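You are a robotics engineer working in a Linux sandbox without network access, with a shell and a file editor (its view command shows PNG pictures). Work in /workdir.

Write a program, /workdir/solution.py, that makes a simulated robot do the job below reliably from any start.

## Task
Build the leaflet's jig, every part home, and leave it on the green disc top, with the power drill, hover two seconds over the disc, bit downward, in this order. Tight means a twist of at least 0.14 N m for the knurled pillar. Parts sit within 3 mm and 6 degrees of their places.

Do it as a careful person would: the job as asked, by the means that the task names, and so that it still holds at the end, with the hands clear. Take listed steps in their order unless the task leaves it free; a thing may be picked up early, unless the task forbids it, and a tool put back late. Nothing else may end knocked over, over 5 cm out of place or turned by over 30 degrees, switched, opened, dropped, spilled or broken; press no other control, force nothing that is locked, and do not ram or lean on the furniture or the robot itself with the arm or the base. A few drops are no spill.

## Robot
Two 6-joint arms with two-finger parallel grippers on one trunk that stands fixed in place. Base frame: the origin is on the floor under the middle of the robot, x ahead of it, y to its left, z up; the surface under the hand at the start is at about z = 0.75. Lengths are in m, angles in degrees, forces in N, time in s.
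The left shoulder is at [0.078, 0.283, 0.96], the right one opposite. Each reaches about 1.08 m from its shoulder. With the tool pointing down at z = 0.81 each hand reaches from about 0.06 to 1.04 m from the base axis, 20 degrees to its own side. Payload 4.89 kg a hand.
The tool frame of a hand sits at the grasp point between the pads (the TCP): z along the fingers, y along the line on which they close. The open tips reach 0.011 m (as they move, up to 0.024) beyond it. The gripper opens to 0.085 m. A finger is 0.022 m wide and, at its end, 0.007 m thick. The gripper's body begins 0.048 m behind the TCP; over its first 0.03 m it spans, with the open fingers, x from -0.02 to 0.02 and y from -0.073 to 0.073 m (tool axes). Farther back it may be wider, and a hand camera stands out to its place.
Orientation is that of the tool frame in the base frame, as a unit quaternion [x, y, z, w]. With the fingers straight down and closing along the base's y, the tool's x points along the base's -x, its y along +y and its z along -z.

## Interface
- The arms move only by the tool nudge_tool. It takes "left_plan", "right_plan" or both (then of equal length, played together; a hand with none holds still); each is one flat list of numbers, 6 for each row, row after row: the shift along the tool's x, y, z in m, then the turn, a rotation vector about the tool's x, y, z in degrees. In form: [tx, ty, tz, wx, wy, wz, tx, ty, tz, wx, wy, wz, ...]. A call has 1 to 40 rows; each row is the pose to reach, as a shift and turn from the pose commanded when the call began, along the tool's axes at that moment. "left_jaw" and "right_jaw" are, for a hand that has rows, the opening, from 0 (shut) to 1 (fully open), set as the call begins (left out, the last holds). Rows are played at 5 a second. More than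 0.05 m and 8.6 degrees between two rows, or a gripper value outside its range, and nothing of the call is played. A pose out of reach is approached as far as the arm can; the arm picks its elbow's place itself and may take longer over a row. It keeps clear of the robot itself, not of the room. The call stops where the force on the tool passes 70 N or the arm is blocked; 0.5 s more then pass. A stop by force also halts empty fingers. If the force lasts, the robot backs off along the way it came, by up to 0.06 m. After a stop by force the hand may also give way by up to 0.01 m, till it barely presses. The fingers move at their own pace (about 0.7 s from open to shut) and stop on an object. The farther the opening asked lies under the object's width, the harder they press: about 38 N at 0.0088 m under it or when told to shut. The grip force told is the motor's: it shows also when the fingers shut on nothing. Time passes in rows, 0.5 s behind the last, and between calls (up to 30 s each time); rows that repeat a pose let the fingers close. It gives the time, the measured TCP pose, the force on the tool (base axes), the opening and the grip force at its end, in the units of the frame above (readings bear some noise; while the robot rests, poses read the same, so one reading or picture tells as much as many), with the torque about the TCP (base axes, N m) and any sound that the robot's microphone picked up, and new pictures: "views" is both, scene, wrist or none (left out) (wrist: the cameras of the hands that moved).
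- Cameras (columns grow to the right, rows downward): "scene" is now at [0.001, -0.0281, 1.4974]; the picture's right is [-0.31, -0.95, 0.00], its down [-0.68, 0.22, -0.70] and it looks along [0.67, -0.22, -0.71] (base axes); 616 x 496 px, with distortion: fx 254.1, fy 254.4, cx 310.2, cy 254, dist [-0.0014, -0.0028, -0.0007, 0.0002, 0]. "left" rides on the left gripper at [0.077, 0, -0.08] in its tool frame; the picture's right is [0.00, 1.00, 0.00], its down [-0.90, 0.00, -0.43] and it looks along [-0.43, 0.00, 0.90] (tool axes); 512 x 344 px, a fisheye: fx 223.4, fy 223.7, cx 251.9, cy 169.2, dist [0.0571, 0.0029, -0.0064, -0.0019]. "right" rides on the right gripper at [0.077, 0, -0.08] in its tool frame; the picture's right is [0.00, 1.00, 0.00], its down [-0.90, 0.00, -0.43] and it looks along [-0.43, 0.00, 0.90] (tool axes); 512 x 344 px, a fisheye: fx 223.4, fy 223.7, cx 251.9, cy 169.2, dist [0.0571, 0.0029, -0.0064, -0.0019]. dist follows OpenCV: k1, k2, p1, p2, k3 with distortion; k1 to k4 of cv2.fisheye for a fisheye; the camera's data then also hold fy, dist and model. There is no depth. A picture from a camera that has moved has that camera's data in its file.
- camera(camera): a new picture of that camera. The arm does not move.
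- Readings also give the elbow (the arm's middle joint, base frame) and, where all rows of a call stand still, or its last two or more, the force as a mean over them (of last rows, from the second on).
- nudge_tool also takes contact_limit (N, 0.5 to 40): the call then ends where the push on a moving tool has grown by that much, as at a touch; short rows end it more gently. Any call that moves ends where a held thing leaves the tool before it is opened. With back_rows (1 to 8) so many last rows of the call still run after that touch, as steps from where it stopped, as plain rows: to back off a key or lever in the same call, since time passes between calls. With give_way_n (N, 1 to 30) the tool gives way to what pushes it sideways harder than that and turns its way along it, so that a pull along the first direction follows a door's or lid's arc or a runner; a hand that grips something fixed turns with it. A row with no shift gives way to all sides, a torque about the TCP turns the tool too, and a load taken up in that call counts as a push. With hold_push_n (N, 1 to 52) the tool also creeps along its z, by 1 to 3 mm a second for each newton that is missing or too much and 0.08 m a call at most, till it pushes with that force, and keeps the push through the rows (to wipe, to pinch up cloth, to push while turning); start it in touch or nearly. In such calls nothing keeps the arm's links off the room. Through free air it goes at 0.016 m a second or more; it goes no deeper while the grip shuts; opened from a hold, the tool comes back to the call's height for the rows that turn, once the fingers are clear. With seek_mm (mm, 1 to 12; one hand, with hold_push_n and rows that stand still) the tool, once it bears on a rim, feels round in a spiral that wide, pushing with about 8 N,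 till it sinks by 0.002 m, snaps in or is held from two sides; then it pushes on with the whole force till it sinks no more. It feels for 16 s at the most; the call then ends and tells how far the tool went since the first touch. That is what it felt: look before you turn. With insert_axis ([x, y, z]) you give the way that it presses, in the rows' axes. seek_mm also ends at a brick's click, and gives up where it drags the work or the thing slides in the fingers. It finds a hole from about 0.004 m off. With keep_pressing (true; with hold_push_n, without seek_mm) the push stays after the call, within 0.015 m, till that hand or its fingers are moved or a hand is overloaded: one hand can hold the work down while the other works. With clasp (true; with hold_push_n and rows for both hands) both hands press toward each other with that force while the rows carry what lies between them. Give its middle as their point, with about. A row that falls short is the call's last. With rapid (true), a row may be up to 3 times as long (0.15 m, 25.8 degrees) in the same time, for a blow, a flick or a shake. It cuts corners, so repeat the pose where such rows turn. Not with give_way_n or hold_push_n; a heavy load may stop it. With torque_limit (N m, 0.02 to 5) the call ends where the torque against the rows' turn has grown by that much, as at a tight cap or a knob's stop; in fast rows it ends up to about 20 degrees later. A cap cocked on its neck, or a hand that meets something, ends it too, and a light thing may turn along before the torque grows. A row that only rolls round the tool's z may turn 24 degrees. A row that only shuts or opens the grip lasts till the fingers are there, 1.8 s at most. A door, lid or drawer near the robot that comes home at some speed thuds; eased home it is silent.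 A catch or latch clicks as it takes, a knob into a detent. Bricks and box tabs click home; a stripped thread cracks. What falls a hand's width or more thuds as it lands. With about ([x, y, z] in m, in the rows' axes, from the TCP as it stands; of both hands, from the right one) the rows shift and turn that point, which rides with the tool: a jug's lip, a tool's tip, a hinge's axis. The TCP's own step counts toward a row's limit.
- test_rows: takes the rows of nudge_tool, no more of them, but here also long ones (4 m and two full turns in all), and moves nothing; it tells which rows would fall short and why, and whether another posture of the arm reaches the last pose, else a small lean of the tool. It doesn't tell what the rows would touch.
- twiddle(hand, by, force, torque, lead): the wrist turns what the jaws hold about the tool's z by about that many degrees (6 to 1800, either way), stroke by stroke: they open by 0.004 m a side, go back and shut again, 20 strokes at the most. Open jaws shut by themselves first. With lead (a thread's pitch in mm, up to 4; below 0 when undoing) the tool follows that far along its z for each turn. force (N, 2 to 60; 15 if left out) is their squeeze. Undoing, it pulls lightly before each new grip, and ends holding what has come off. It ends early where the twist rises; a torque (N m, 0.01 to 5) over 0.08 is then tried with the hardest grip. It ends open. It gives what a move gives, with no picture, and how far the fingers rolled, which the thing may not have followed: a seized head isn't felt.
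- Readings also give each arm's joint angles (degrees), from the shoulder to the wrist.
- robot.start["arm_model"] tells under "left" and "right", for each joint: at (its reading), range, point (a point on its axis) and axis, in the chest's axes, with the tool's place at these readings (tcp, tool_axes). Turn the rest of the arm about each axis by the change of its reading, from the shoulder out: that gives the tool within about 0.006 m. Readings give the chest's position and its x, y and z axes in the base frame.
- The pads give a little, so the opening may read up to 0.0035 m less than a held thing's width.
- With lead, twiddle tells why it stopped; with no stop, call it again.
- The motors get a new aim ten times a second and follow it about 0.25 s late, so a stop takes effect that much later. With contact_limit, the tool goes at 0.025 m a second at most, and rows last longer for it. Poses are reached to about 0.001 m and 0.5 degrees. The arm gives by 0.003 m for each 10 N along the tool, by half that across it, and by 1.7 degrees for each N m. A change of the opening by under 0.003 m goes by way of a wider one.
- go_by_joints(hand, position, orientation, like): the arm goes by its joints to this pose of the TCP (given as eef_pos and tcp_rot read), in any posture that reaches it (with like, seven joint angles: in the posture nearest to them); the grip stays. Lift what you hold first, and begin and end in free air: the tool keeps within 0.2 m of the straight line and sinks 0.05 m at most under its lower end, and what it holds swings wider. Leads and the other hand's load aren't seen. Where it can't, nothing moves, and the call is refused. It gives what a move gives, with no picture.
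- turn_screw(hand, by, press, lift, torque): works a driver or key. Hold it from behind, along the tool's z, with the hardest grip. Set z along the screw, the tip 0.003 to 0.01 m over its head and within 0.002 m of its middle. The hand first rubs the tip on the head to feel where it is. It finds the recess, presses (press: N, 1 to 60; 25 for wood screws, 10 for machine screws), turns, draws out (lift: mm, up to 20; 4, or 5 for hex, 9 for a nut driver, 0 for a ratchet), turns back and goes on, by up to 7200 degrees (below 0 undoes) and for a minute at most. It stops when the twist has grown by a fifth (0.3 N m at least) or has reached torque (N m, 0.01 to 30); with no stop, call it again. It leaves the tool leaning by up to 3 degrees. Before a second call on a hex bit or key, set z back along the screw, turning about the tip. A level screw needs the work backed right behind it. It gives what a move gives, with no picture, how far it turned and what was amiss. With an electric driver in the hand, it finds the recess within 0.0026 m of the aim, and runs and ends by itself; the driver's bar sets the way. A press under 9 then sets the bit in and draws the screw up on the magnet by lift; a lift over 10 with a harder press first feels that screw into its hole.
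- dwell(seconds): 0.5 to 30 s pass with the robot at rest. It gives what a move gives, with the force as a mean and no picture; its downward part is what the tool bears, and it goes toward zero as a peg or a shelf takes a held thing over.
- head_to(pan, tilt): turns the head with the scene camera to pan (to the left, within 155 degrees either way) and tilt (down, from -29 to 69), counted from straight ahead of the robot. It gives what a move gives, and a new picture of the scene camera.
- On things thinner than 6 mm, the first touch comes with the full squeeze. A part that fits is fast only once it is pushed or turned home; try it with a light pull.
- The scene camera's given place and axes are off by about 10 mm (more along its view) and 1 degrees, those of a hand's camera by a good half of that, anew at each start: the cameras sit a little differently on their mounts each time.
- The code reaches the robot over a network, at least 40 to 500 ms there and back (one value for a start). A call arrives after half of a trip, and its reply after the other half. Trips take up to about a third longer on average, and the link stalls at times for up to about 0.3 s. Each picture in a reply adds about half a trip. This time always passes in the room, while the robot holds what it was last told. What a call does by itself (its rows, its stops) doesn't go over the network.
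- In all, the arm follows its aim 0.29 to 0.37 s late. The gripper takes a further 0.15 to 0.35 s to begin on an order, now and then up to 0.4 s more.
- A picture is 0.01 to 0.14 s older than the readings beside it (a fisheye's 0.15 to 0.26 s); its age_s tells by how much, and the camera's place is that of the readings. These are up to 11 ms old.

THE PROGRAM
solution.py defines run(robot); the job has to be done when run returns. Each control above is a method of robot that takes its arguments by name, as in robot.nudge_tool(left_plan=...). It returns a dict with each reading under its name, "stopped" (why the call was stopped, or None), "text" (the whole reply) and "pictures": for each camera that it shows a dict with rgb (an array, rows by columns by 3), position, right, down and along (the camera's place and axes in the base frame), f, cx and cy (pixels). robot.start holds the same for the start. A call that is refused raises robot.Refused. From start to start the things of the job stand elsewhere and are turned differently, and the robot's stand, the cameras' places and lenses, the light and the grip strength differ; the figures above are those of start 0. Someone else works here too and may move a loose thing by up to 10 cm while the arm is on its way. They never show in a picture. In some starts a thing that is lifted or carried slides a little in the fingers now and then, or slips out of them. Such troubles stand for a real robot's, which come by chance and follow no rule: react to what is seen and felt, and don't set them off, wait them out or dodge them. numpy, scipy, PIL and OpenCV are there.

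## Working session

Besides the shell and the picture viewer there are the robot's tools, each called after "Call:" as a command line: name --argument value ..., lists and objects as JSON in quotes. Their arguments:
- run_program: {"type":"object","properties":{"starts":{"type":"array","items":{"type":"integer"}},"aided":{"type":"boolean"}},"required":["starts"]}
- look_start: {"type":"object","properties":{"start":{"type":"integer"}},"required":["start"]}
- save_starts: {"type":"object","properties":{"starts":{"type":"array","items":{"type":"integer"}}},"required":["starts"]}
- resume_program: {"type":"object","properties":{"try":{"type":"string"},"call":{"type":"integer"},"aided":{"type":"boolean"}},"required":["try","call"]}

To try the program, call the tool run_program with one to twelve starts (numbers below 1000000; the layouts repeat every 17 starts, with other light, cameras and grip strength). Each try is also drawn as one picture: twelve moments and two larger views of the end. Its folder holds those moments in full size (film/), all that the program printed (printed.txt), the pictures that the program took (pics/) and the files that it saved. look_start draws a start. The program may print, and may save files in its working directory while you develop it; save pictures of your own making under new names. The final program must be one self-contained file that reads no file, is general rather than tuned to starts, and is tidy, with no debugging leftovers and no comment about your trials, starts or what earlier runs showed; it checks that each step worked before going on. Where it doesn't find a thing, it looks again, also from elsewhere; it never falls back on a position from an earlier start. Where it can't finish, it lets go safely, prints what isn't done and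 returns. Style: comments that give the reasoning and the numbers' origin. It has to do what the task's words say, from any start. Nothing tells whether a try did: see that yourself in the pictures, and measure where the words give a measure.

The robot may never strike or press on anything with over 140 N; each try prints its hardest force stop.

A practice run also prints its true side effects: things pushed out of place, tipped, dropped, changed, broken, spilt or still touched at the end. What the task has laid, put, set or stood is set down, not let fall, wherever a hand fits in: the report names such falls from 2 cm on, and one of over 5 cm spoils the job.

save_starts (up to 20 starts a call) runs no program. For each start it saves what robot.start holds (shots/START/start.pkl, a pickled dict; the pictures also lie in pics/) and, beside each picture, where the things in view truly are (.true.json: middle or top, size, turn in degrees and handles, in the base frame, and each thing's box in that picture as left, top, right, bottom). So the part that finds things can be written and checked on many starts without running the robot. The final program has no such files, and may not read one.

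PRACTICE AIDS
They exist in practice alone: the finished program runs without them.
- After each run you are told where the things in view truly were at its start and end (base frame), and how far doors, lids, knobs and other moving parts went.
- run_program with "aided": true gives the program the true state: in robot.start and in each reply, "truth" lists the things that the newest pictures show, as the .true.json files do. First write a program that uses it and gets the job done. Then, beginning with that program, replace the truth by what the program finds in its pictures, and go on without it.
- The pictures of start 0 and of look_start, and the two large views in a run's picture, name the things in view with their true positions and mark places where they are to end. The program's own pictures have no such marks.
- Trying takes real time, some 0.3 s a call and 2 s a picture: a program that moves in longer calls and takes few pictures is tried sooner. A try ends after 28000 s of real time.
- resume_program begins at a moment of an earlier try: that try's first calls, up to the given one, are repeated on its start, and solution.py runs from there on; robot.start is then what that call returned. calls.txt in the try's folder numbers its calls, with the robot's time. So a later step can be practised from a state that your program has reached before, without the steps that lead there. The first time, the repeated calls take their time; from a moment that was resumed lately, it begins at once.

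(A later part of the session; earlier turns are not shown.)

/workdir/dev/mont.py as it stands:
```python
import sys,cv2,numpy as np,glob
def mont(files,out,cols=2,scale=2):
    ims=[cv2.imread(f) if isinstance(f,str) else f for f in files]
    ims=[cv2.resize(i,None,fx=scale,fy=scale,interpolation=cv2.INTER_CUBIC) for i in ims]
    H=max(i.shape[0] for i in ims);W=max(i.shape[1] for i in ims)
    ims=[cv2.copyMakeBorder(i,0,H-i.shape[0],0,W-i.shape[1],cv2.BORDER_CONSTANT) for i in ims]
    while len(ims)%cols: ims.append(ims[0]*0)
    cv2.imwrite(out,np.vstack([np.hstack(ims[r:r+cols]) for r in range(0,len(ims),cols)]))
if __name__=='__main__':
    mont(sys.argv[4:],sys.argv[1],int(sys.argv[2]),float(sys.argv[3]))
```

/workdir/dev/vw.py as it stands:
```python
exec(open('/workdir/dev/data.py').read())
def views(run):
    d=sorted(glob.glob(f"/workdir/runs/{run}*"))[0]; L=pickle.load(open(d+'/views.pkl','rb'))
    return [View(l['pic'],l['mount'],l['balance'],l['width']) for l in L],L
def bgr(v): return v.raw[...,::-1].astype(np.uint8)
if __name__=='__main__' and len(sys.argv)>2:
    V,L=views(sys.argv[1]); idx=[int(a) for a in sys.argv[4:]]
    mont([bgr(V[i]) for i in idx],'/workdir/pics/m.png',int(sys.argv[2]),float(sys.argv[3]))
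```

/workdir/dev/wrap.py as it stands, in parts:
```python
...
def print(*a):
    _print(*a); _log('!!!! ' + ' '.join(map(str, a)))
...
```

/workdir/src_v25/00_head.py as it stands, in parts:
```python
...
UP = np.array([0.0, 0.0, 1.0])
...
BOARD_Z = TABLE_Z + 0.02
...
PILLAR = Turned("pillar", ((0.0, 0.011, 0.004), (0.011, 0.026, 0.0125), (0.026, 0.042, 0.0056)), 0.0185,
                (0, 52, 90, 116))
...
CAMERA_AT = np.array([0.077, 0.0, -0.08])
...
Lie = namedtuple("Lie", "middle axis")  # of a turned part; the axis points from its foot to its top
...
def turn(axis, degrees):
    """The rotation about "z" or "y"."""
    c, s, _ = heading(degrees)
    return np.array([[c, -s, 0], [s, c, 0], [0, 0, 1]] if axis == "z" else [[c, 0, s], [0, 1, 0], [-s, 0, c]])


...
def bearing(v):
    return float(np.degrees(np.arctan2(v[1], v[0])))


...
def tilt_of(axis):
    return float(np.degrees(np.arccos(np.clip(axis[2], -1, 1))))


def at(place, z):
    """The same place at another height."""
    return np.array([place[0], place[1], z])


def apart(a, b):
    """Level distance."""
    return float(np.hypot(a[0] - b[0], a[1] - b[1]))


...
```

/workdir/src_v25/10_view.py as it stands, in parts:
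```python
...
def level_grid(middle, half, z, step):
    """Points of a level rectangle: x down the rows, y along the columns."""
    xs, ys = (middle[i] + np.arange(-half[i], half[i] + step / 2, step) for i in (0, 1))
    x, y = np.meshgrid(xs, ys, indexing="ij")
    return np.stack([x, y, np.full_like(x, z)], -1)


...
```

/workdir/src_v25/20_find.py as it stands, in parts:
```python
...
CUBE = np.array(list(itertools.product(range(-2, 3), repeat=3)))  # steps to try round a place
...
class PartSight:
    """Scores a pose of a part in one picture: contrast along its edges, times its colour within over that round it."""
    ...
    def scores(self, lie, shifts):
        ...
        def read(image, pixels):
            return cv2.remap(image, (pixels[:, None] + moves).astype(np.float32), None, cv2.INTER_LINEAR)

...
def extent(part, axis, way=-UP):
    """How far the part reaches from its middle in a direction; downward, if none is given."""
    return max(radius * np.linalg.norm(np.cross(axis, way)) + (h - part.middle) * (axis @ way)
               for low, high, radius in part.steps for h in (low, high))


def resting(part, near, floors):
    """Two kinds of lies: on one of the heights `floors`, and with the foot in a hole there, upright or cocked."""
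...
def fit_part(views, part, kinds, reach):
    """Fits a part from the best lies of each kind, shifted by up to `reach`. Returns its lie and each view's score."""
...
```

```bash
cd /workdir && cat src/10_view.py; cat dev/wrap.py; cat dev/q32.py
```

```text
# ---------------------------------------------------------------- pictures

class View:
    """A picture with its camera.

    `mount` corrects the told camera pose (a shift and a turn in its own axes), `balance` its colour cast.
    """

    def __init__(self, picture, mount=np.zeros(6), balance=np.ones(3), width=OPENING):
        self.raw, self.balance, self.width = picture["rgb"].astype(np.float32), balance, width
        u, _, v = np.linalg.svd(np.array([picture["right"], picture["down"], picture["along"]], float).T)
        self.told = np.array(picture["position"], float), u @ v
        self.focal = np.array([picture["f"], picture.get("fy", picture["f"])])
        self.middle = np.array([picture["cx"], picture["cy"]])
        self.fisheye = picture.get("model") == "fisheye"
        self.dist = picture["dist"]
        self._free = None
        self.correct(mount)

    def correct(self, mount):
        place, axes = self.told
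        self.place = place + axes @ mount[:3]
        self.axes = axes @ Rotation.from_rotvec(mount[3:6]).as_matrix()
        return self

    def _bend(self, angle):
        """OpenCV's fisheye model."""
        k, a2 = self.dist, angle * angle
        return 1 + a2 * (k[0] + a2 * (k[1] + a2 * (k[2] + a2 * k[3])))

    def _pixels(self, local):
        off = np.hypot(local[..., 0], local[..., 1]) + 1e-12
        if self.fisheye:
            angle = np.minimum(np.arctan2(off, local[..., 2]), 1.6)
            scale = angle * self._bend(angle) / off
        else:  # the scene camera's distortion is about a pixel, and it serves only for the first rough look
            scale = 1 / np.maximum(local[..., 2], 1e-3)
        return local[..., :2] * scale[..., None] * self.focal + self.middle

    def project(self, points):
        return self._pixels((np.asarray(points) - self.place) @ self.axes)

    def ray(self, pixel):
        xy = (np.asarray(pixel, float) - self.middle) / self.focal
        off = np.linalg.norm(xy) + 1e-12
        angle = np.arctan(off)
        if self.fisheye:
            for _ in range(8):
                angle = off / self._bend(angle)
        return self.axes @ np.append(xy / off * np.sin(angle), np.cos(angle))

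    def free(self):
        """Mask of the pixels that show the room, not the own fingers or the lens's dark rim."""
        if self._free is None:
            mask = np.ones(self.raw.shape[:2], np.uint8)
            if self.fisheye:
                mask[:] = 0
                cv2.circle(mask, tuple(int(v) for v in self.middle), int(1.12 * self.focal[0]), 1, -1)
                # Boxes in the tool's axes: the gripper's body, and each finger's pad and linkage.
                tip, half = finger_reach(self.width) + 0.001, self.width / 2
                boxes = [((-0.02, 0.02), (-0.075, 0.075), (-0.09, -0.046))]
                for side in (-1, 1):
                    boxes.append(((-0.012, 0.012), (side * (half - 0.001), side * (half + 0.015)), (-0.03, tip)))
                    boxes.append(((-0.02, 0.02), (side * (half - 0.004), side * (half + 0.034)), (-0.06, tip - 0.036)))
                axes = np.array([[0, 1, 0], np.cross(CAMERA_ALONG, [0, 1, 0]), CAMERA_ALONG]).T
                shift = (self.place - self.told[0]) @ self.told[1]
                for box in boxes:
                    corners = self._pixels((np.array(list(itertools.product(*box))) - CAMERA_AT) @ axes - shift)
                    cv2.fillConvexPoly(mask, cv2.convexHull(corners.astype(np.int32)), 0)
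            self._free = mask
        return self._free

    def sample(self, points=None, pixels=None):
        """Colours at an array (rows, columns) of points or pixels, and whether each is in sight."""
        pixels = (self.project(points) if pixels is None else pixels).astype(np.float32)
        colour = cv2.remap(self.raw, pixels[..., 0], pixels[..., 1], cv2.INTER_LINEAR) * self.balance
        return colour, cv2.remap(self.free(), pixels[..., 0], pixels[..., 1], cv2.INTER_NEAREST) > 0


def level_grid(middle, half, z, step):
    """Points of a level rectangle: x down the rows, y along the columns."""
    xs, ys = (middle[i] + np.arange(-half[i], half[i] + step / 2, step) for i in (0, 1))
    x, y = np.meshgrid(xs, ys, indexing="ij")
    return np.stack([x, y, np.full_like(x, z)], -1)


def is_colour(name, rgb):
    """Ratios of the channels, so that brightness drops out; the limits leave room for a colour cast."""
    r, g, b = (rgb[..., i].astype(np.float32) + 4 for i in range(3))
    if name == "base":
        return (b > 1.3 * g) & (b > 1.7 * r) & (b > 45)
    if name == "bridge":
        return (r > 1.5 * g) & (r > 2.1 * b) & (r > 60)
    if name == "switch":  # the same orange, but against the light it is a dark red
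        return (r > 1.33 * g) & (r > 1.45 * b) & (r > 32)
    if name == "bush":
        glare = (r > 235) & (g > 235) & (g > 1.4 * b)  # red and green are clipped there, so the yellow pales
        return glare | (g > 1.9 * b) & (r > 1.9 * b) & (r < 1.55 * g) & (r > 0.85 * g) & (g > 30)
    return (r > 1.1 * b) & (r < 1.5 * g) & (g > 1.08 * b) & (g < 1.9 * b) & (r > 60)  # the board's wood


def rectangles(views, colour, grid, speck=1):
    """Patches of a colour as rectangles in the grid's plane: (middle, yaw of the long side, length, width).

    Most of the views must agree, and what is thinner than `speck` steps of the grid is left out.
    """
    votes = sum((is_colour(colour, rgb) - 0.45) * seen for rgb, seen in (v.sample(grid) for v in views))
    mask = cv2.morphologyEx((votes > 0).astype(np.uint8), cv2.MORPH_OPEN, np.ones((speck, speck), np.uint8))
    step = grid[1, 0, 0] - grid[0, 0, 0]
    found = []
    for outline in cv2.findContours(mask, cv2.RETR_EXTERNAL, cv2.CHAIN_APPROX_SIMPLE)[0]:
        corners = cv2.boxPoints(cv2.minAreaRect(outline))[:, ::-1] * step + grid[0, 0, :2]
        short, long = sorted((corners[1] - corners[0], corners[2] - corners[1]), key=np.linalg.norm)
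        found.append((at(corners.mean(0), grid[0, 0, 2]), bearing(long),
                      np.linalg.norm(long) + step, np.linalg.norm(short) + step))
    return found


# ---------------------------------------------------------------- the two plates

def spot_plate(view, plate, top, near=(0.7, 0.1), half=(0.4, 0.55)):
    """The patch whose size fits the plate best, or None. Its side faces widen it by up to its thickness."""
    best, least = None, 1.0
    grid = level_grid(near, half, top - plate.thick / 3, 0.002)
    for middle, yaw, length, width in rectangles([view], plate.name, grid):
        miss = max(abs(length - plate.length - 0.004) / 0.03, abs(width - plate.width - 0.006) / 0.022)
        if miss < least:
            best, least = Pose(at(middle, top), yaw), miss
    return best


def plate_outline(plate):
    """Points on the top face's edges and holes, their normals out of the material, and which lie on holes."""
    rows = []
    for side in (-1, 1):  # the last 0.01 of each side is rounded
        rows += [(u, side * plate.width / 2, 0, side, 0) for u in np.linspace(-1, 1, 31) * (plate.length / 2 - 0.01)]
        rows += [(side * plate.length / 2, v, side, 0, 0) for v in np.linspace(-1, 1, 13) * (plate.width / 2 - 0.009)]
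    for u, radius in plate.holes:
        rows += [(u + radius * c, radius * s, -c, -s, 1) for c, s, _ in map(heading, range(0, 360, 20))]
    rows = np.array(rows)
    flat = np.zeros((len(rows), 1))
    return np.hstack([rows[:, :2], flat]), np.hstack([rows[:, 2:4], flat]), rows[:, 4] > 0


def plate_edges(view, plate, pose, reach):
    """Seeks the outline up to `reach` pixels from where it should be.

    Returns the found points in the plate's frame, their pixels, their pixel normals, and which lie on holes.
    """
    local, normals, on_hole = plate_outline(plate)
    axes = turn("z", pose.yaw)
    normals = normals @ axes.T
    # Where a side face shows, the plate's colour ends at that face's lower edge.
    facing = ((view.place - pose.place - local @ axes.T) * normals).sum(1) > 0
    local[facing & ~on_hole, 2] = -plate.thick
    points = local @ axes.T + pose.place
    pixels = view.project(points)
    across = (view.project(points + 1e-4 * np.cross(UP, normals)) - pixels) @ np.array([[0, -1], [1, 0]])
    across *= np.sign(((view.project(points + 1e-4 * normals) - pixels) * across).sum(1))[:, None]
    across /= np.linalg.norm(across, axis=1, keepdims=True) + 1e-12
    steps = np.arange(-reach - 2, reach + 2.01, 0.25)
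    rgb, seen = view.sample(pixels=pixels[:, None] + across[:, None] * steps[:, None])
    # A hole is dark in the plate's bright channel. At the outline the plate's colour ends, whatever lies behind.
    own = rgb[..., plate.channel]
    signal = np.where(on_hole[:, None], -own, (rgb.sum(-1) - own) / 2 - 0.8 * own)
    slope = ndimage.gaussian_filter1d(signal, 2.5, axis=1, order=1) * 4
    rows = np.arange(len(local))
    peak = slope[:, 8:-8].argmax(1) + 8
    before, top, after = (slope[rows, peak + i] for i in (-1, 0, 1))
    offset = steps[peak] + 0.125 * (before - after) / np.minimum(before - 2 * top + after, -1e-6)
    good = (top > 4) & (abs(offset) < reach - 0.3) & seen.all(1) & is_colour(plate.name, rgb[rows, peak - 8])
    return local[good], (pixels + across * offset[:, None])[good], across[good], on_hole[good]


def fit_plates(views, poses, mount=None, known=False):
    """Fits the plates' poses ({plate: pose}) to their edges in all views, and with `mount` the camera's too.

    Heights stay as given. Poses that are `known` from the other hand move only a little: the two arms' readings
    differ by about 0.002. Returns the poses, the mount and the share of the outlines found within half a pixel.
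    """
    plates, count = list(poses), 3 * len(poses)
    start = np.concatenate([np.append(poses[p].place[:2], poses[p].yaw) for p in plates] + [[0.0]]
                           + ([] if mount is None else [mount]))
    # The unknown after the poses: blur and glare let the bright board grow into the plates by part of a pixel.
    # `doubt` is how far each unknown may be off; it steadies the fit where the pictures say little.
    doubt = np.array(([0.0007, 0.0007, 0.15] if known else [0.02, 0.02, 20]) * len(plates) + [0.3]
                     + [0.003] * (len(start) - count - 1))
    x = start.copy()

    def pose_of(x, i):
        return Pose(at(x[3 * i:], poses[plates[i]].place[2]), x[3 * i + 2])

    def misses(x):
        if mount is not None:
            for view in views:
                view.correct(x[count + 1:])
        out = []
        for view, i, (local, pixels, across, on_hole) in edges:
            place, yaw = pose_of(x, i)
            off = view.project(local @ turn("z", yaw).T + place) - pixels
            out.append((off * across).sum(1) + x[count] * ~on_hole)
        return np.concatenate(out)

    for reach in (6, 3, 2) if mount is None else (8, 5, 3, 2):
        edges = [(view, i, plate_edges(view, p, pose_of(x, i), reach)) for view in views for i, p in enumerate(plates)]
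        for _ in range(4):  # Gauss-Newton; Cauchy weights drop the edges that belong to something else
            now = misses(x)
            weight = 1 / np.hypot(1, now / max(0.3, reach / 5))
            jacobian = np.stack([(misses(x + d) - now) / 1e-6 for d in np.eye(len(x)) * 1e-6], 1)
            x = x - np.linalg.lstsq(np.vstack([jacobian * weight[:, None], np.diag(1 / doubt)]),
                                    np.append(now * weight, (x - start) / doubt), rcond=None)[0]
    share = (abs(misses(x)) < 0.5).sum() / (len(edges) * len(plate_outline(BASE)[0]))
    return {p: pose_of(x, i) for i, p in enumerate(plates)}, x[count + 1:], share


def match_plate(view, plate, guess, floor, least=0.25):
    """The plate's pose in a picture, where it was thought to be or elsewhere, or None. floor(place) is a height.

    Slid by the pitch of its holes a plate still fits in part, so those places are tried as well. Where its
    ends are hidden they fit equally, so the place where it was counts for a quarter more.
    """
    starts = [Pose(within(guess, (slide, 0, 0)), guess.yaw) for slide in (0, 0.042, -0.042)]
    for height in (TABLE_Z, BOARD_Z, DISC_Z):
        spot = spot_plate(view, plate, guess.place[2] - floor(guess.place) + height, guess.place, (0.25, 0.25))
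        starts += [spot] if spot and floor(spot.place) == height else []
    fits = [fit_plates([view], {plate: start}) for start in starts]
    poses, _, share = max(fits, key=lambda fit: fit[2] * (1.25 if fit is fits[0] else 1))
    place, yaw = poses[plate]
    return Pose(place, guess.yaw + wrap(yaw - guess.yaw, 180)) if share > least else None


def mottling(view, pose):
    """The faint pattern of the bridge's paint, as a unit vector: all that tells its faces and its ends apart."""
    local = level_grid((0, 0), (BRIDGE.length / 2 - 0.006, BRIDGE.width / 2 - 0.004), 0, 0.001)
    rgb, seen = view.sample(local @ turn("z", pose.yaw).T + pose.place)
    seen &= is_colour("bridge", rgb)
    for u, radius in BRIDGE.holes:
        seen &= np.hypot(local[..., 0] - u, local[..., 1]) > radius + 0.003
    # Its spots are 0.01 to 0.02 wide: what is finer is grain, what is coarser is shading.
    light = np.log(rgb.sum(-1) + 4) * seen
    fine, coarse = (ndimage.gaussian_filter(light, steps) / (ndimage.gaussian_filter(seen * 1.0, steps) + 1e-6)
                    for steps in (1.5, 8))
    pattern = ((fine - coarse) * seen).ravel()
    return unit(np.clip(pattern, -2 * pattern.std(), 2 * pattern.std()) + 1e-9)


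# ==== development logging (not part of the final program)
import pickle as _pickle, sys as _sys, time as _time, traceback as _tb
_SHARES = []
_LOG, _VIEWS, _TRUTH, _ERR = [], [], {}, []
def _r(v, n=4): return np.round(np.asarray(v, float), n).tolist()
def _who():
    names = [f.name for f in _tb.extract_stack() if f.name not in ('<module>', '<listcomp>', '<genexpr>', 'run', '_run', 'attempt', '_who', '_log') and not f.name.startswith('_')]
    return '/'.join(names[-5:])
def _log(s): _LOG.append(s)
def _truth(o):
    for t in o.get('truth') or []:
        if 'centre' not in t or 'tilt' not in t or 'disc' in t['name']: continue
        seen = _TRUTH.setdefault(t['name'], [])
        key = (*t['centre'], t['yaw'] if 'jig' in t['name'] or 'power' in t['name'] else 0, t['tilt'])
        if key not in seen[-3:]:
            seen.append(key); _log(f"        TRUE {t['name']} {t['centre']} yaw {t['yaw']} tilt {t['tilt']}")
_play, _look = Hand.play, Hand.look
def _play2(self, rows, opening=None, **k):
    meant = self.aim[0] + self.aim[1] @ rows[-1][:3]
    out = _play(self, rows, opening, **k); o = self.reply
    if not out and 'hold_push_n' not in k: _ERR.append((np.linalg.norm(rows[-1][:3]), *(self.place - meant)))
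    known = ('time_s', 'left_', 'right_', 'chest', 'head pan', 'left joints', 'right joints', 'truth')
    extra = [l[:200] for l in o['text'].split('\n') if l and not l.startswith(known)]
    tilt = np.degrees(np.arccos(np.clip(-self.axes[2, 2], -1, 1)))
    _log(f"{o['time_s']:.1f} {self.side[0]} {_who()} n={len(rows)} {'' if opening is None else round(opening,3)}{k or ''} p={_r(self.place)} yaw={bearing(self.axes[:,1])-90:.1f} lean={tilt:.1f} F={_r(self.force,1)} T={o[self.side+'_ft_torque']} w={self.width} g={o[self.side+'_grasp_force']} {extra or ''}")
    return out
def _look2(self):
    o = self.robot.camera(camera=self.side)
    _VIEWS.append(dict(who=_who(), side=self.side, pic=o['pictures'][self.side], mount=self.mount, balance=self.balance, width=self.width, place=self.place, axes=self.axes, truth=o.get('truth'), time=o.get('time_s')))
    _log(f"      view {len(_VIEWS)-1} {_who()}"); _truth(o)
    return View(o['pictures'][self.side], self.mount, self.balance, self.width)
Hand.play, Hand.look = _play2, _look2
def _spy(name, show):
    f = globals()[name]
    def _g(*a, **k):
        out = f(*a, **k)
        if name == 'fit_plates' and len(a) < 3: _SHARES.append(round(float(out[2]), 2)); return out
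        _log(f"      {name} {show(out)} {_SHARES or ''}"); _SHARES.clear(); return out
    globals()[name] = _g
_pose = lambda p: p and f"{_r(p.place)} {p.yaw:.1f}"
_spy('fit_plates', lambda o: f"{[(p.name, _pose(q)) for p, q in o[0].items()]} {_r(o[1]) or ''} share {o[2]:.2f}")
_spy('fit_part', lambda o: f"{_r(o[0].middle)} tilt {tilt_of(o[0].axis):.0f} az {bearing(o[0].axis):.0f} {_r(o[1], 2)}")
_spy('match_plate', _pose); _spy('shows_mark', str)
_spy('spot_drill', _pose); _spy('spot_board', _pose)
_spy('spot_disc', lambda o: f"{_r(o[0])} {o[1]:.2f}")
_spy('spot_parts', lambda o: [_r(p[:2], 3) for p in o[:4]])
_scores = PartSight.scores
def _scores2(self, lie, shifts):
    out = _scores(self, lie, shifts)
    who = _sys._getframe(1).f_code.co_name
    if who in ('approach_part', 'height_over_seat'): _log(f"      score {who} {out.max():.2f}")
    return out
PartSight.scores = _scores2
_over_seat = Job.over_seat
def _over_seat2(self, *a, **k):
    out = _over_seat(self, *a, **k); _log(f"      over_seat {out if out is None else round(out * 1000, 2)}"); return out
Job.over_seat = _over_seat2
_tighten = Job.tighten
def _tighten2(self, grip):
    n = len(_LOG); out = _tighten(self, grip)
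    _log(f"      TIGHT {out} " + ' '.join(l.split('T=')[1].split(']')[0].split(', ')[2] for l in _LOG[n:] if ' n=1 ' in l)); return out
Job.tighten = _tighten2
_rwu = Job.note_face
def _rwu2(self, view):
    p = mottling(view, self.plates[BRIDGE]); _log(f"      face {p @ self.top_face:.2f} {p[::-1] @ self.top_face:.2f}"); return _rwu(self, view)
Job.note_face = _rwu2
_attempt = Job.attempt
def _attempt2(self, step, *a):
    t = max(self.left.reply['time_s'], self.right.reply['time_s'])
    _log(f"==== {step.__name__} {a} t={t}")
    _STATES.append((step.__name__, repr(a), t, _CALLS[0], repr(_plain({k: v for k, v in vars(self).items() if k not in ('robot', 'left', 'right', 'room')})), repr(_plain(vars(self.room))),
        [repr(_plain({k: v for k, v in vars(h).items() if k not in ('robot', 'room', 'reply')})) for h in (self.left, self.right)]))
    return _attempt(self, step, *a)
_STATES, _CALLS = [], [0]
class _Code(str):
    def __repr__(self): return str(self)
def _plain(v):
    for n in ('BASE', 'BRIDGE', 'PILLAR', 'BUSH'):
        if v is globals()[n]: return _Code(n)
    if isinstance(v, np.ndarray): return _Code(f"np.array({v.tolist()}).reshape({v.shape})")
    if isinstance(v, np.generic): return v.item()
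    if hasattr(v, '_fields'): return _Code(f"{type(v).__name__}(*{[_plain(x) for x in v]!r})")
    if isinstance(v, dict): return {_plain(k): _plain(x) for k, x in v.items()}
    if isinstance(v, (list, tuple, set)): return type(v)(_plain(x) for x in v)
    return v
class _Counting:
    def __init__(self, robot): self._r = robot
    def __getattr__(self, n):
        f = getattr(self._r, n)
        if n in ('start', 'Refused'): return f
        def g(**k):
            _CALLS[0] += 1; o = f(**k)
            if n == 'dwell':
                for c in ('scene', 'right'):
                    q = self._r.camera(camera=c)
                    for t in q.get('truth') or []:
                        if 'drill' in t['name'] and 'bush' not in t['name']: _log(f"        HOVER {t['name']} {t.get('centre')} yaw {t.get('yaw')} tilt {t.get('tilt')}")
            return o
        return g
Job.attempt = _attempt2
_print = print
def print(*a):
    _print(*a); _log('!!!! ' + ' '.join(map(str, a)))
_run = run
def run(robot):
    try: _run(_Counting(robot))
    finally:
        np.save('err.npy', np.array(_ERR)); open('log.txt', 'w').write('\n'.join(_LOG) + '\n'); _pickle.dump(_VIEWS, open('views.pkl', 'wb')); _pickle.dump(_STATES, open('states.pkl', 'wb'))
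exec(open('/workdir/dev/vw.py').read().split("if __name__")[0])
from multiprocessing import Pool
old_resting=resting
def new_resting(part, near, floors):
    def lies(body, floors, tilts):
        axes = [turn("z", yaw) @ turn("y", tilt) @ UP
                for tilt in tilts for yaw in range(0, 360, 24 if tilt % 180 else 360)]
        return [Lie(at(near, floor + extent(body, axis)), axis) for floor in floors for axis in axes]
    return (lies(part, floors, part.tilts)
            + lies(part._replace(steps=part.steps[1:]), [f for f in floors if f > TABLE_Z], (0, 15, 35))
            + lies(part, [f - THREAD_DEPTH for f in floors if f > BOARD_Z and part is PILLAR], (0,)))
C=pickle.load(open('/workdir/dev/inspections.pkl','rb'))
def one(k):
    c=C[k]; part=BUSH if c['part']=='bush' else PILLAR
    V=[View(l['pic'],l['mount'],l['balance'],l['width']) for l in c['views']]
    l=c['views'][0]; cam=l['place']+l['axes']@CAMERA_AT
    T=[t for l in c['views'] for t in l['truth'] or [] if part.name in t['name'] and 'tilt' in t]
    if not T or 'jig board' not in c['last']: return None
    t=min(T,key=lambda t:apart(t['centre'],cam))
    if apart(t['centre'],cam)>0.02: return None
    near=at(cam,t['centre'][2]+0.005)
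    def supports(p):
        h=np.full(len(p),TABLE_Z)
        for n,top in (('jig board',0.01),('jig base',0.007),('jig bridge',0.006)):
            q=c['last'].get(n)
            if q and q['tilt']<5: h=np.maximum(h,covers(Pose(np.array(q['centre']),q['yaw']),q['size'][:2],p)*(q['centre'][2]+top))
        return h
    floors=set(supports(near + np.array([0.02 * heading(yaw) for yaw in range(0, 360, 45)])))
    out=[]
    for r in (old_resting,):
        t0=time.process_time(); lie,s=fit_part(V,part,r(part,near,floors),0.018); out.append((lie,s,time.process_time()-t0))
    return c['run'],c['i'],part.name,t,out
if __name__=='__main__':
    with Pool(2) as p: R=[r for r in p.map(one,range(len(C)),4) if r]
    pickle.dump([(a,b,c,d,[(tuple(l),s,t) for l,s,t in o]) for a,b,c,d,o in R],open('/workdir/dev/q32.pkl','wb'))
    O={(r[0],r[1]):r[4][0] for r in pickle.load(open('/workdir/dev/q30.pkl','rb'))}
    print(len(R),np.mean([r[4][0][2] for r in R]))
    for run,i,name,t,out in R:
        o=O[run,i]; out=[(Lie(*o[0]),o[1],o[2])]+out
        e=[abs(tilt_of(o[0].axis)-t['tilt']) for o in out]
        if 170>max(e)>8 or abs(e[0]-e[1])>2 or np.linalg.norm(out[0][0].middle-out[1][0].middle)>0.001:
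            print(run,i,name,t['centre'],t['tilt'],' | '.join(f"{np.round(o[0].middle,3)} {tilt_of(o[0].axis):.0f} {np.round(o[1],2)}" for o in out))
```

```bash
cd /workdir && python3 dev/vw.py 034_start65 3 1.2 85 86 87 88 94 97
```

```text
(no output)
```

View /workdir/pics/m.png

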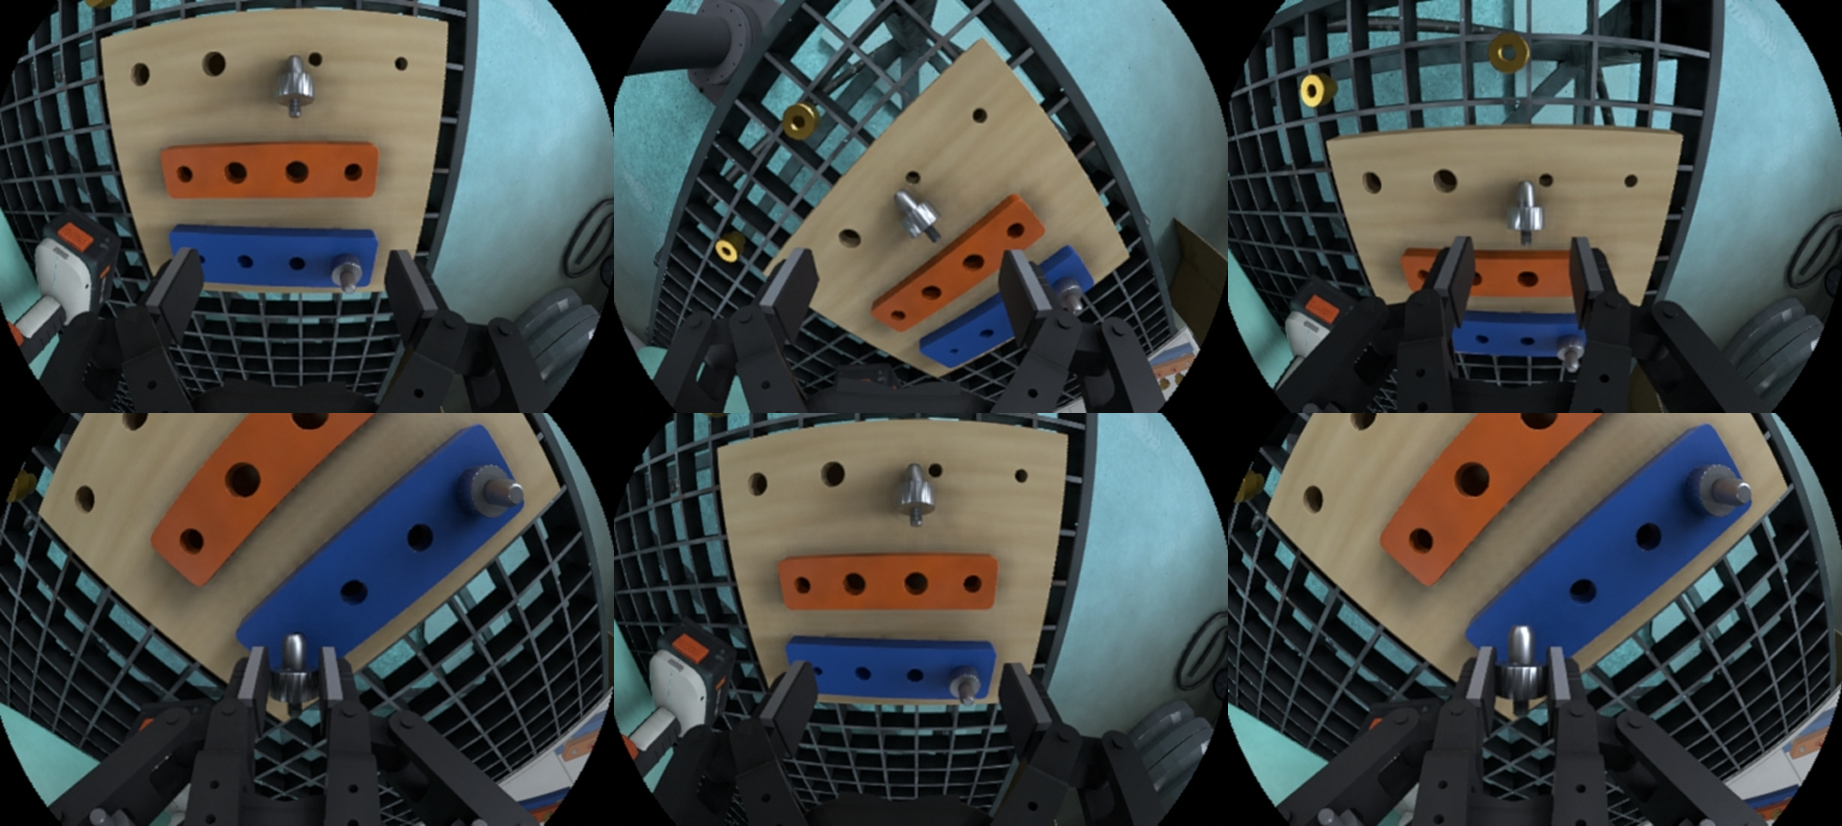

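```bash
cd /workdir && cat dev/data.py; cat > dev/q40.py <<'E'
exec(open('/workdir/dev/vw.py').read().split("if __name__")[0])
V,L=views('034_start65')
for idx in ((85,86),(94,95)):
    vs=[V[i] for i in idx]; l=L[idx[0]]; cam=l['place']+l['axes']@CAMERA_AT
    T=[t for t in l['truth'] if 'pillar' in t['name']]; t=min(T,key=lambda t:apart(t['centre'],cam))
    print('cam',cam,t)
    S=[PartSight(v,PILLAR) for v in vs]
    near=at(cam,0.7885)
    shifts = level_grid((0, 0), (0.018, 0.018), 0, 0.0015).reshape(-1, 3)
    kinds=resting(PILLAR,near,{BOARD_Z})
    R=[]
    for k,lies in enumerate(kinds):
        for lie in lies:
            sc=np.array([s.scores(lie,shifts) for s in S]); m=sc.mean(0); j=m.argmax()
            R.append((m[j],k,tilt_of(lie.axis),bearing(lie.axis),np.round(lie.middle+shifts[j],4),np.round(sc[:,j],2)))
    for r in sorted(R,key=lambda r:-r[0])[:10]: print(r)
    print(fit_part(vs,PILLAR,kinds,0.018))
    # local search around the truth
    best=[]
    for az in range(160,201,5):
        for tl in (105,110,116,122):
            ax=turn('z',az)@turn('y',tl)@UP
            lie=Lie(at(t['centre'],BOARD_Z+extent(PILLAR,ax)),ax); sh=CUBE*0.0015
            sc=np.array([s.scores(lie,sh) for s in S]); m=sc.mean(0); j=m.argmax()
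            best.append((m[j],az,tl,np.round(lie.middle+sh[j],4),np.round(sc[:,j],2)))
    for r in sorted(best,key=lambda r:-r[0])[:3]: print('  near truth',r)
E
OMP_NUM_THREADS=1 python3 dev/q40.py
```

```text
import sys,pickle,glob,time,os
sys.path.insert(0,'/workdir/dev')
for f in sorted(glob.glob('/workdir/src/[0-3]*.py')): exec(compile(open(f).read(),f,'exec'))
from mont import mont
np.set_printoptions(precision=4,suppress=True,linewidth=160)
def load(run):
    L=pickle.load(open(run+'/log.pkl','rb'))
    T={}
    for l in L:
        for t in l[4] or []:
            if 'centre' in t: T.setdefault(t['name'],{})[tuple(t['centre'])]=t
    T={k:list(v.values()) for k,v in T.items()}
    V=[(l[0],View(l[2],width=l[3][l[1]+'_width'] if l[1]!='scene' else 0.085)) for l in L]
    return V,T,L
def calib(V,T,tags=('survey','plates','low'),verbose=False):
    vs=[v for t,v in V if t in tags]
    poses={}
    for p in (BASE,BRIDGE):
        for v in vs[1:]:
            q=spot_plate(v,p,BOARD_Z+p.thick)
            if q: poses[p]=q; break
    t0=time.time(); poses,mount,share=fit_plates(vs,poses,np.zeros(6))
    if verbose: print(mount,round(share,2),[(np.round((poses[p].place-T['jig '+p.name][0]['centre']-UP*p.thick/2)*1000,2),round(wrap(poses[p].yaw-90,180),2)) for p in poses],round(time.time()-t0,1))
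    for t,v in V:
        if t not in('disc','scene'): v.correct(mount); v._free=None
    return poses,mount
cam [0.669  0.2816 0.959 ] {'name': 'knurled pillar', 'centre': [0.673, 0.281, 0.783], 'size': [0.025, 0.025, 0.042], 'yaw': -118.0, 'tilt': 116, 'foot_top_z': [0.758, 0.808]}
(np.float32(0.20821668), 0, 0.0, 0.0, array([0.666 , 0.2801, 0.7885]), array([0.21, 0.2 ], dtype=float32))
(np.float32(0.20319822), 1, 14.999999999999996, 72.0, array([0.6675, 0.2816, 0.7805]), array([0.2 , 0.21], dtype=float32))
(np.float32(0.20202622), 1, 35.0, 168.0, array([0.6705, 0.2801, 0.7833]), array([0.18, 0.22], dtype=float32))
(np.float32(0.19872257), 1, 14.999999999999996, 144.0, array([0.6735, 0.2771, 0.7805]), array([0.17, 0.23], dtype=float32))
(np.float32(0.19666944), 1, 14.999999999999996, 119.99999999999999, array([0.672 , 0.2756, 0.7805]), array([0.14, 0.25], dtype=float32))
(np.float32(0.19663915), 1, 14.999999999999996, 48.0, array([0.666 , 0.2816, 0.7805]), array([0.23, 0.17], dtype=float32))
(np.float32(0.19606318), 1, 0.0, 0.0, array([0.672 , 0.2771, 0.7775]), array([0.16, 0.24], dtype=float32))
(np.float32(0.1954512), 1, 35.0, 144.0, array([0.669 , 0.2786, 0.7833]), array([0.14, 0.25], dtype=float32))
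(np.float32(0.19317171), 0, 52.0, 168.0, array([0.6735, 0.2801, 0.7845]), array([0.16, 0.22], dtype=float32))
(np.float32(0.19308856), 1, 35.0, 24.000000000000004, array([0.6675, 0.2801, 0.7833]), array([0.15, 0.23], dtype=float32))
(Lie(middle=array([0.6734, 0.2784, 0.7835]), axis=array([-0.9232, -0.0088, -0.3842])), [np.float32(0.20061156), np.float32(0.34917015)])
  near truth (np.float32(0.24241439), 180, 116, array([0.673 , 0.2795, 0.7853]), array([0.18, 0.31], dtype=float32))
  near truth (np.float32(0.23924169), 180, 110, array([0.673 , 0.278 , 0.7843]), array([0.18, 0.29], dtype=float32))
  near truth (np.float32(0.23384629), 185, 110, array([0.673 , 0.278 , 0.7843]), array([0.2 , 0.27], dtype=float32))
cam [0.669  0.277  0.9581] {'name': 'knurled pillar', 'centre': [0.671, 0.281, 0.783], 'size': [0.025, 0.025, 0.042], 'yaw': -120.0, 'tilt': 115, 'foot_top_z': [0.758, 0.807]}
(np.float32(0.21053669), 1, 35.0, 168.0, array([0.669 , 0.28  , 0.7833]), array([0.2 , 0.22], dtype=float32))
(np.float32(0.20082368), 1, 14.999999999999996, 24.000000000000004, array([0.663 , 0.28  , 0.7805]), array([0.22, 0.18], dtype=float32))
(np.float32(0.20071451), 1, 35.0, 144.0, array([0.669 , 0.277 , 0.7833]), array([0.14, 0.26], dtype=float32))
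(np.float32(0.19950455), 1, 14.999999999999996, 72.0, array([0.666 , 0.277 , 0.7805]), array([0.16, 0.24], dtype=float32))
(np.float32(0.19922702), 1, 14.999999999999996, 119.99999999999999, array([0.672 , 0.277 , 0.7805]), array([0.16, 0.24], dtype=float32))
(np.float32(0.19921204), 1, 14.999999999999996, 48.0, array([0.6645, 0.28  , 0.7805]), array([0.22, 0.18], dtype=float32))
(np.float32(0.19801238), 1, 14.999999999999996, 96.00000000000001, array([0.6705, 0.2755, 0.7805]), array([0.13, 0.26], dtype=float32))
(np.float32(0.19779286), 1, 0.0, 0.0, array([0.672 , 0.277 , 0.7775]), array([0.17, 0.22], dtype=float32))
(np.float32(0.19521147), 1, 14.999999999999996, -23.999999999999993, array([0.6645, 0.28  , 0.7805]), array([0.18, 0.21], dtype=float32))
(np.float32(0.19339272), 1, 35.0, 24.000000000000004, array([0.666 , 0.28  , 0.7833]), array([0.18, 0.21], dtype=float32))
(Lie(middle=array([0.6712, 0.2776, 0.7775]), axis=array([0., 0., 1.])), [np.float32(0.17682676), np.float32(0.2272658)])
  near truth (np.float32(0.2421576), 185, 116, array([0.6725, 0.278 , 0.7823]), array([0.18, 0.3 ], dtype=float32))
  near truth (np.float32(0.24155241), 185, 110, array([0.6725, 0.278 , 0.7828]), array([0.18, 0.3 ], dtype=float32))
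  near truth (np.float32(0.22470075), 180, 110, array([0.671 , 0.2795, 0.7858]), array([0.15, 0.3 ], dtype=float32))
```

```bash
cd /workdir && grep -l "inspections.pkl" dev/*.py; cat $(grep -l "dump.*inspections.pkl" dev/*.py | head -1); ls -la dev/*.pkl; df -h /workdir | tail -1; free -g | head -2
```

```text
dev/q29.py
dev/q30.py
dev/q32.py
# collect all inspections with truth into one small file
exec(open('/workdir/dev/vw.py').read().split("if __name__")[0])
import re
cases=[]
for d in sorted(glob.glob('/workdir/runs/0[23]*')):
    if not os.path.exists(d+'/views.pkl'): continue
    try: L=pickle.load(open(d+'/views.pkl','rb'))
    except Exception as e: print(d,e); continue
    if not L or not any(l.get('truth') for l in L): continue
    last={}
    i=0
    while i<len(L):
        l=L[i]
        for t in l['truth'] or []:
            if t['name'] in('jig base','jig bridge','jig board') and 'centre' in t: last[t['name']]=t
        if 'inspect' in l['who'] and i+1<len(L) and 'inspect' in L[i+1]['who']:
            v=View(l['pic'],l['mount'],l['balance'],l['width'])
            cases.append(dict(run=os.path.basename(d),i=i,who=l['who'],views=L[i:i+2],last=dict(last)))
            i+=1
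        i+=1
    # which part was sought
    log=open(d+'/log.txt').read().split('\n'); step=None; kind={}
    for s in log:
        if s.startswith('===='): step=s.split()[1]
        m=re.match(r'\s+view (\d+)',s)
        if m: kind[int(m[1])]=step
    for c in cases:
        if c['run']==os.path.basename(d): c['part']='bush' if kind.get(c['i'])=='fit_bush' else 'pillar'
print(len(cases)); pickle.dump(cases,open('/workdir/dev/inspections.pkl','wb'))
-rw-r--r-- 1 agent agent 466730134 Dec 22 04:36 dev/inspections.pkl
-rw-r--r-- 1 agent agent       602 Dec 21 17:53 dev/mounts.pkl
-rw-r--r-- 1 agent agent    162014 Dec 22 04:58 dev/q30.pkl
-rw-r--r-- 1 agent agent    119970 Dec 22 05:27 dev/q32.pkl
-rw-r--r-- 1 agent agent      3732 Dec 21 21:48 dev/seat.pkl
/dev/vda        252G  9.0G   73G  12% /
               total        used        free      shared  buff/cache   available
Mem:               3           0           3           0           0           3
```

```bash
cd /workdir && cat runs/034_start76/printed.txt | head -40; grep -n '!!!!\|====' runs/034_start76/log.txt | head -80; cat runs/034_start83/printed.txt;  grep -n '!!!!\|====' runs/034_start83/log.txt
```

```text
fit pillar: injected drop
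fit pillar: injected drop
fit pillar: the pillar 1 met nothing
fit pillar: the pillar 1 met nothing
fit pillar: the pillar is not between the fingers
fit bridge: there is no room to grip the bridge
fit bridge: there is no room to grip the bridge
fit bush: injected drop
fit bush: injected drop
jig to disc: there is no room to grip the base
1:==== survey () t=0.0
49:==== fit_pillar (0,) t=60.7
93:!!!! fit pillar: injected drop
226:==== fit_pillar (3,) t=382.6
253:!!!! fit pillar: injected drop
290:!!!! fit pillar: the pillar 1 met nothing
333:!!!! fit pillar: the pillar 1 met nothing
384:!!!! fit pillar: the pillar is not between the fingers
518:==== fit_bridge () t=892.5
533:!!!! fit bridge: there is no room to grip the bridge
553:!!!! fit bridge: there is no room to grip the bridge
595:==== fit_bush (1,) t=992.7
625:!!!! fit bush: injected drop
713:==== fit_bush (2,) t=1210.9
739:!!!! fit bush: injected drop
824:==== jig_to_disc () t=1400.0
833:!!!! jig to disc: there is no room to grip the base
888:==== hover_drill () t=1492.9
964:==== return_drill () t=1616.0
989:==== clear_hands () t=1664.4
fit pillar: the pillar 1 slipped out of the fingers
fit pillar: injected drop
fit bridge: the bridge does not go down over the pins
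drawing back: the bridge slipped out of the fingers
fit bush: the bush 1 slipped out of the fingers
fit bush: the bush 1 slipped out of the fingers
fit bush: the bush 2 slipped out of the fingers
fit bush: the bush 1 slipped out of the fingers
1:==== survey () t=0.0
48:==== fit_pillar (0,) t=57.6
71:!!!! fit pillar: the pillar 1 slipped out of the fingers
154:==== fit_pillar (3,) t=262.7
185:!!!! fit pillar: injected drop
336:==== fit_bridge () t=598.3
365:!!!! fit bridge: the bridge does not go down over the pins
370:!!!! drawing back: the bridge slipped out of the fingers
379:==== fit_bush (1,) t=644.2
406:!!!! fit bush: the bush 1 slipped out of the fingers
437:!!!! fit bush: the bush 1 slipped out of the fingers
468:!!!! fit bush: the bush 2 slipped out of the fingers
533:==== fit_bush (2,) t=875.4
556:!!!! fit bush: the bush 1 slipped out of the fingers
600:==== jig_to_disc () t=984.3
655:==== hover_drill () t=1057.7
727:==== return_drill () t=1179.0
754:==== clear_hands () t=1226.3
```

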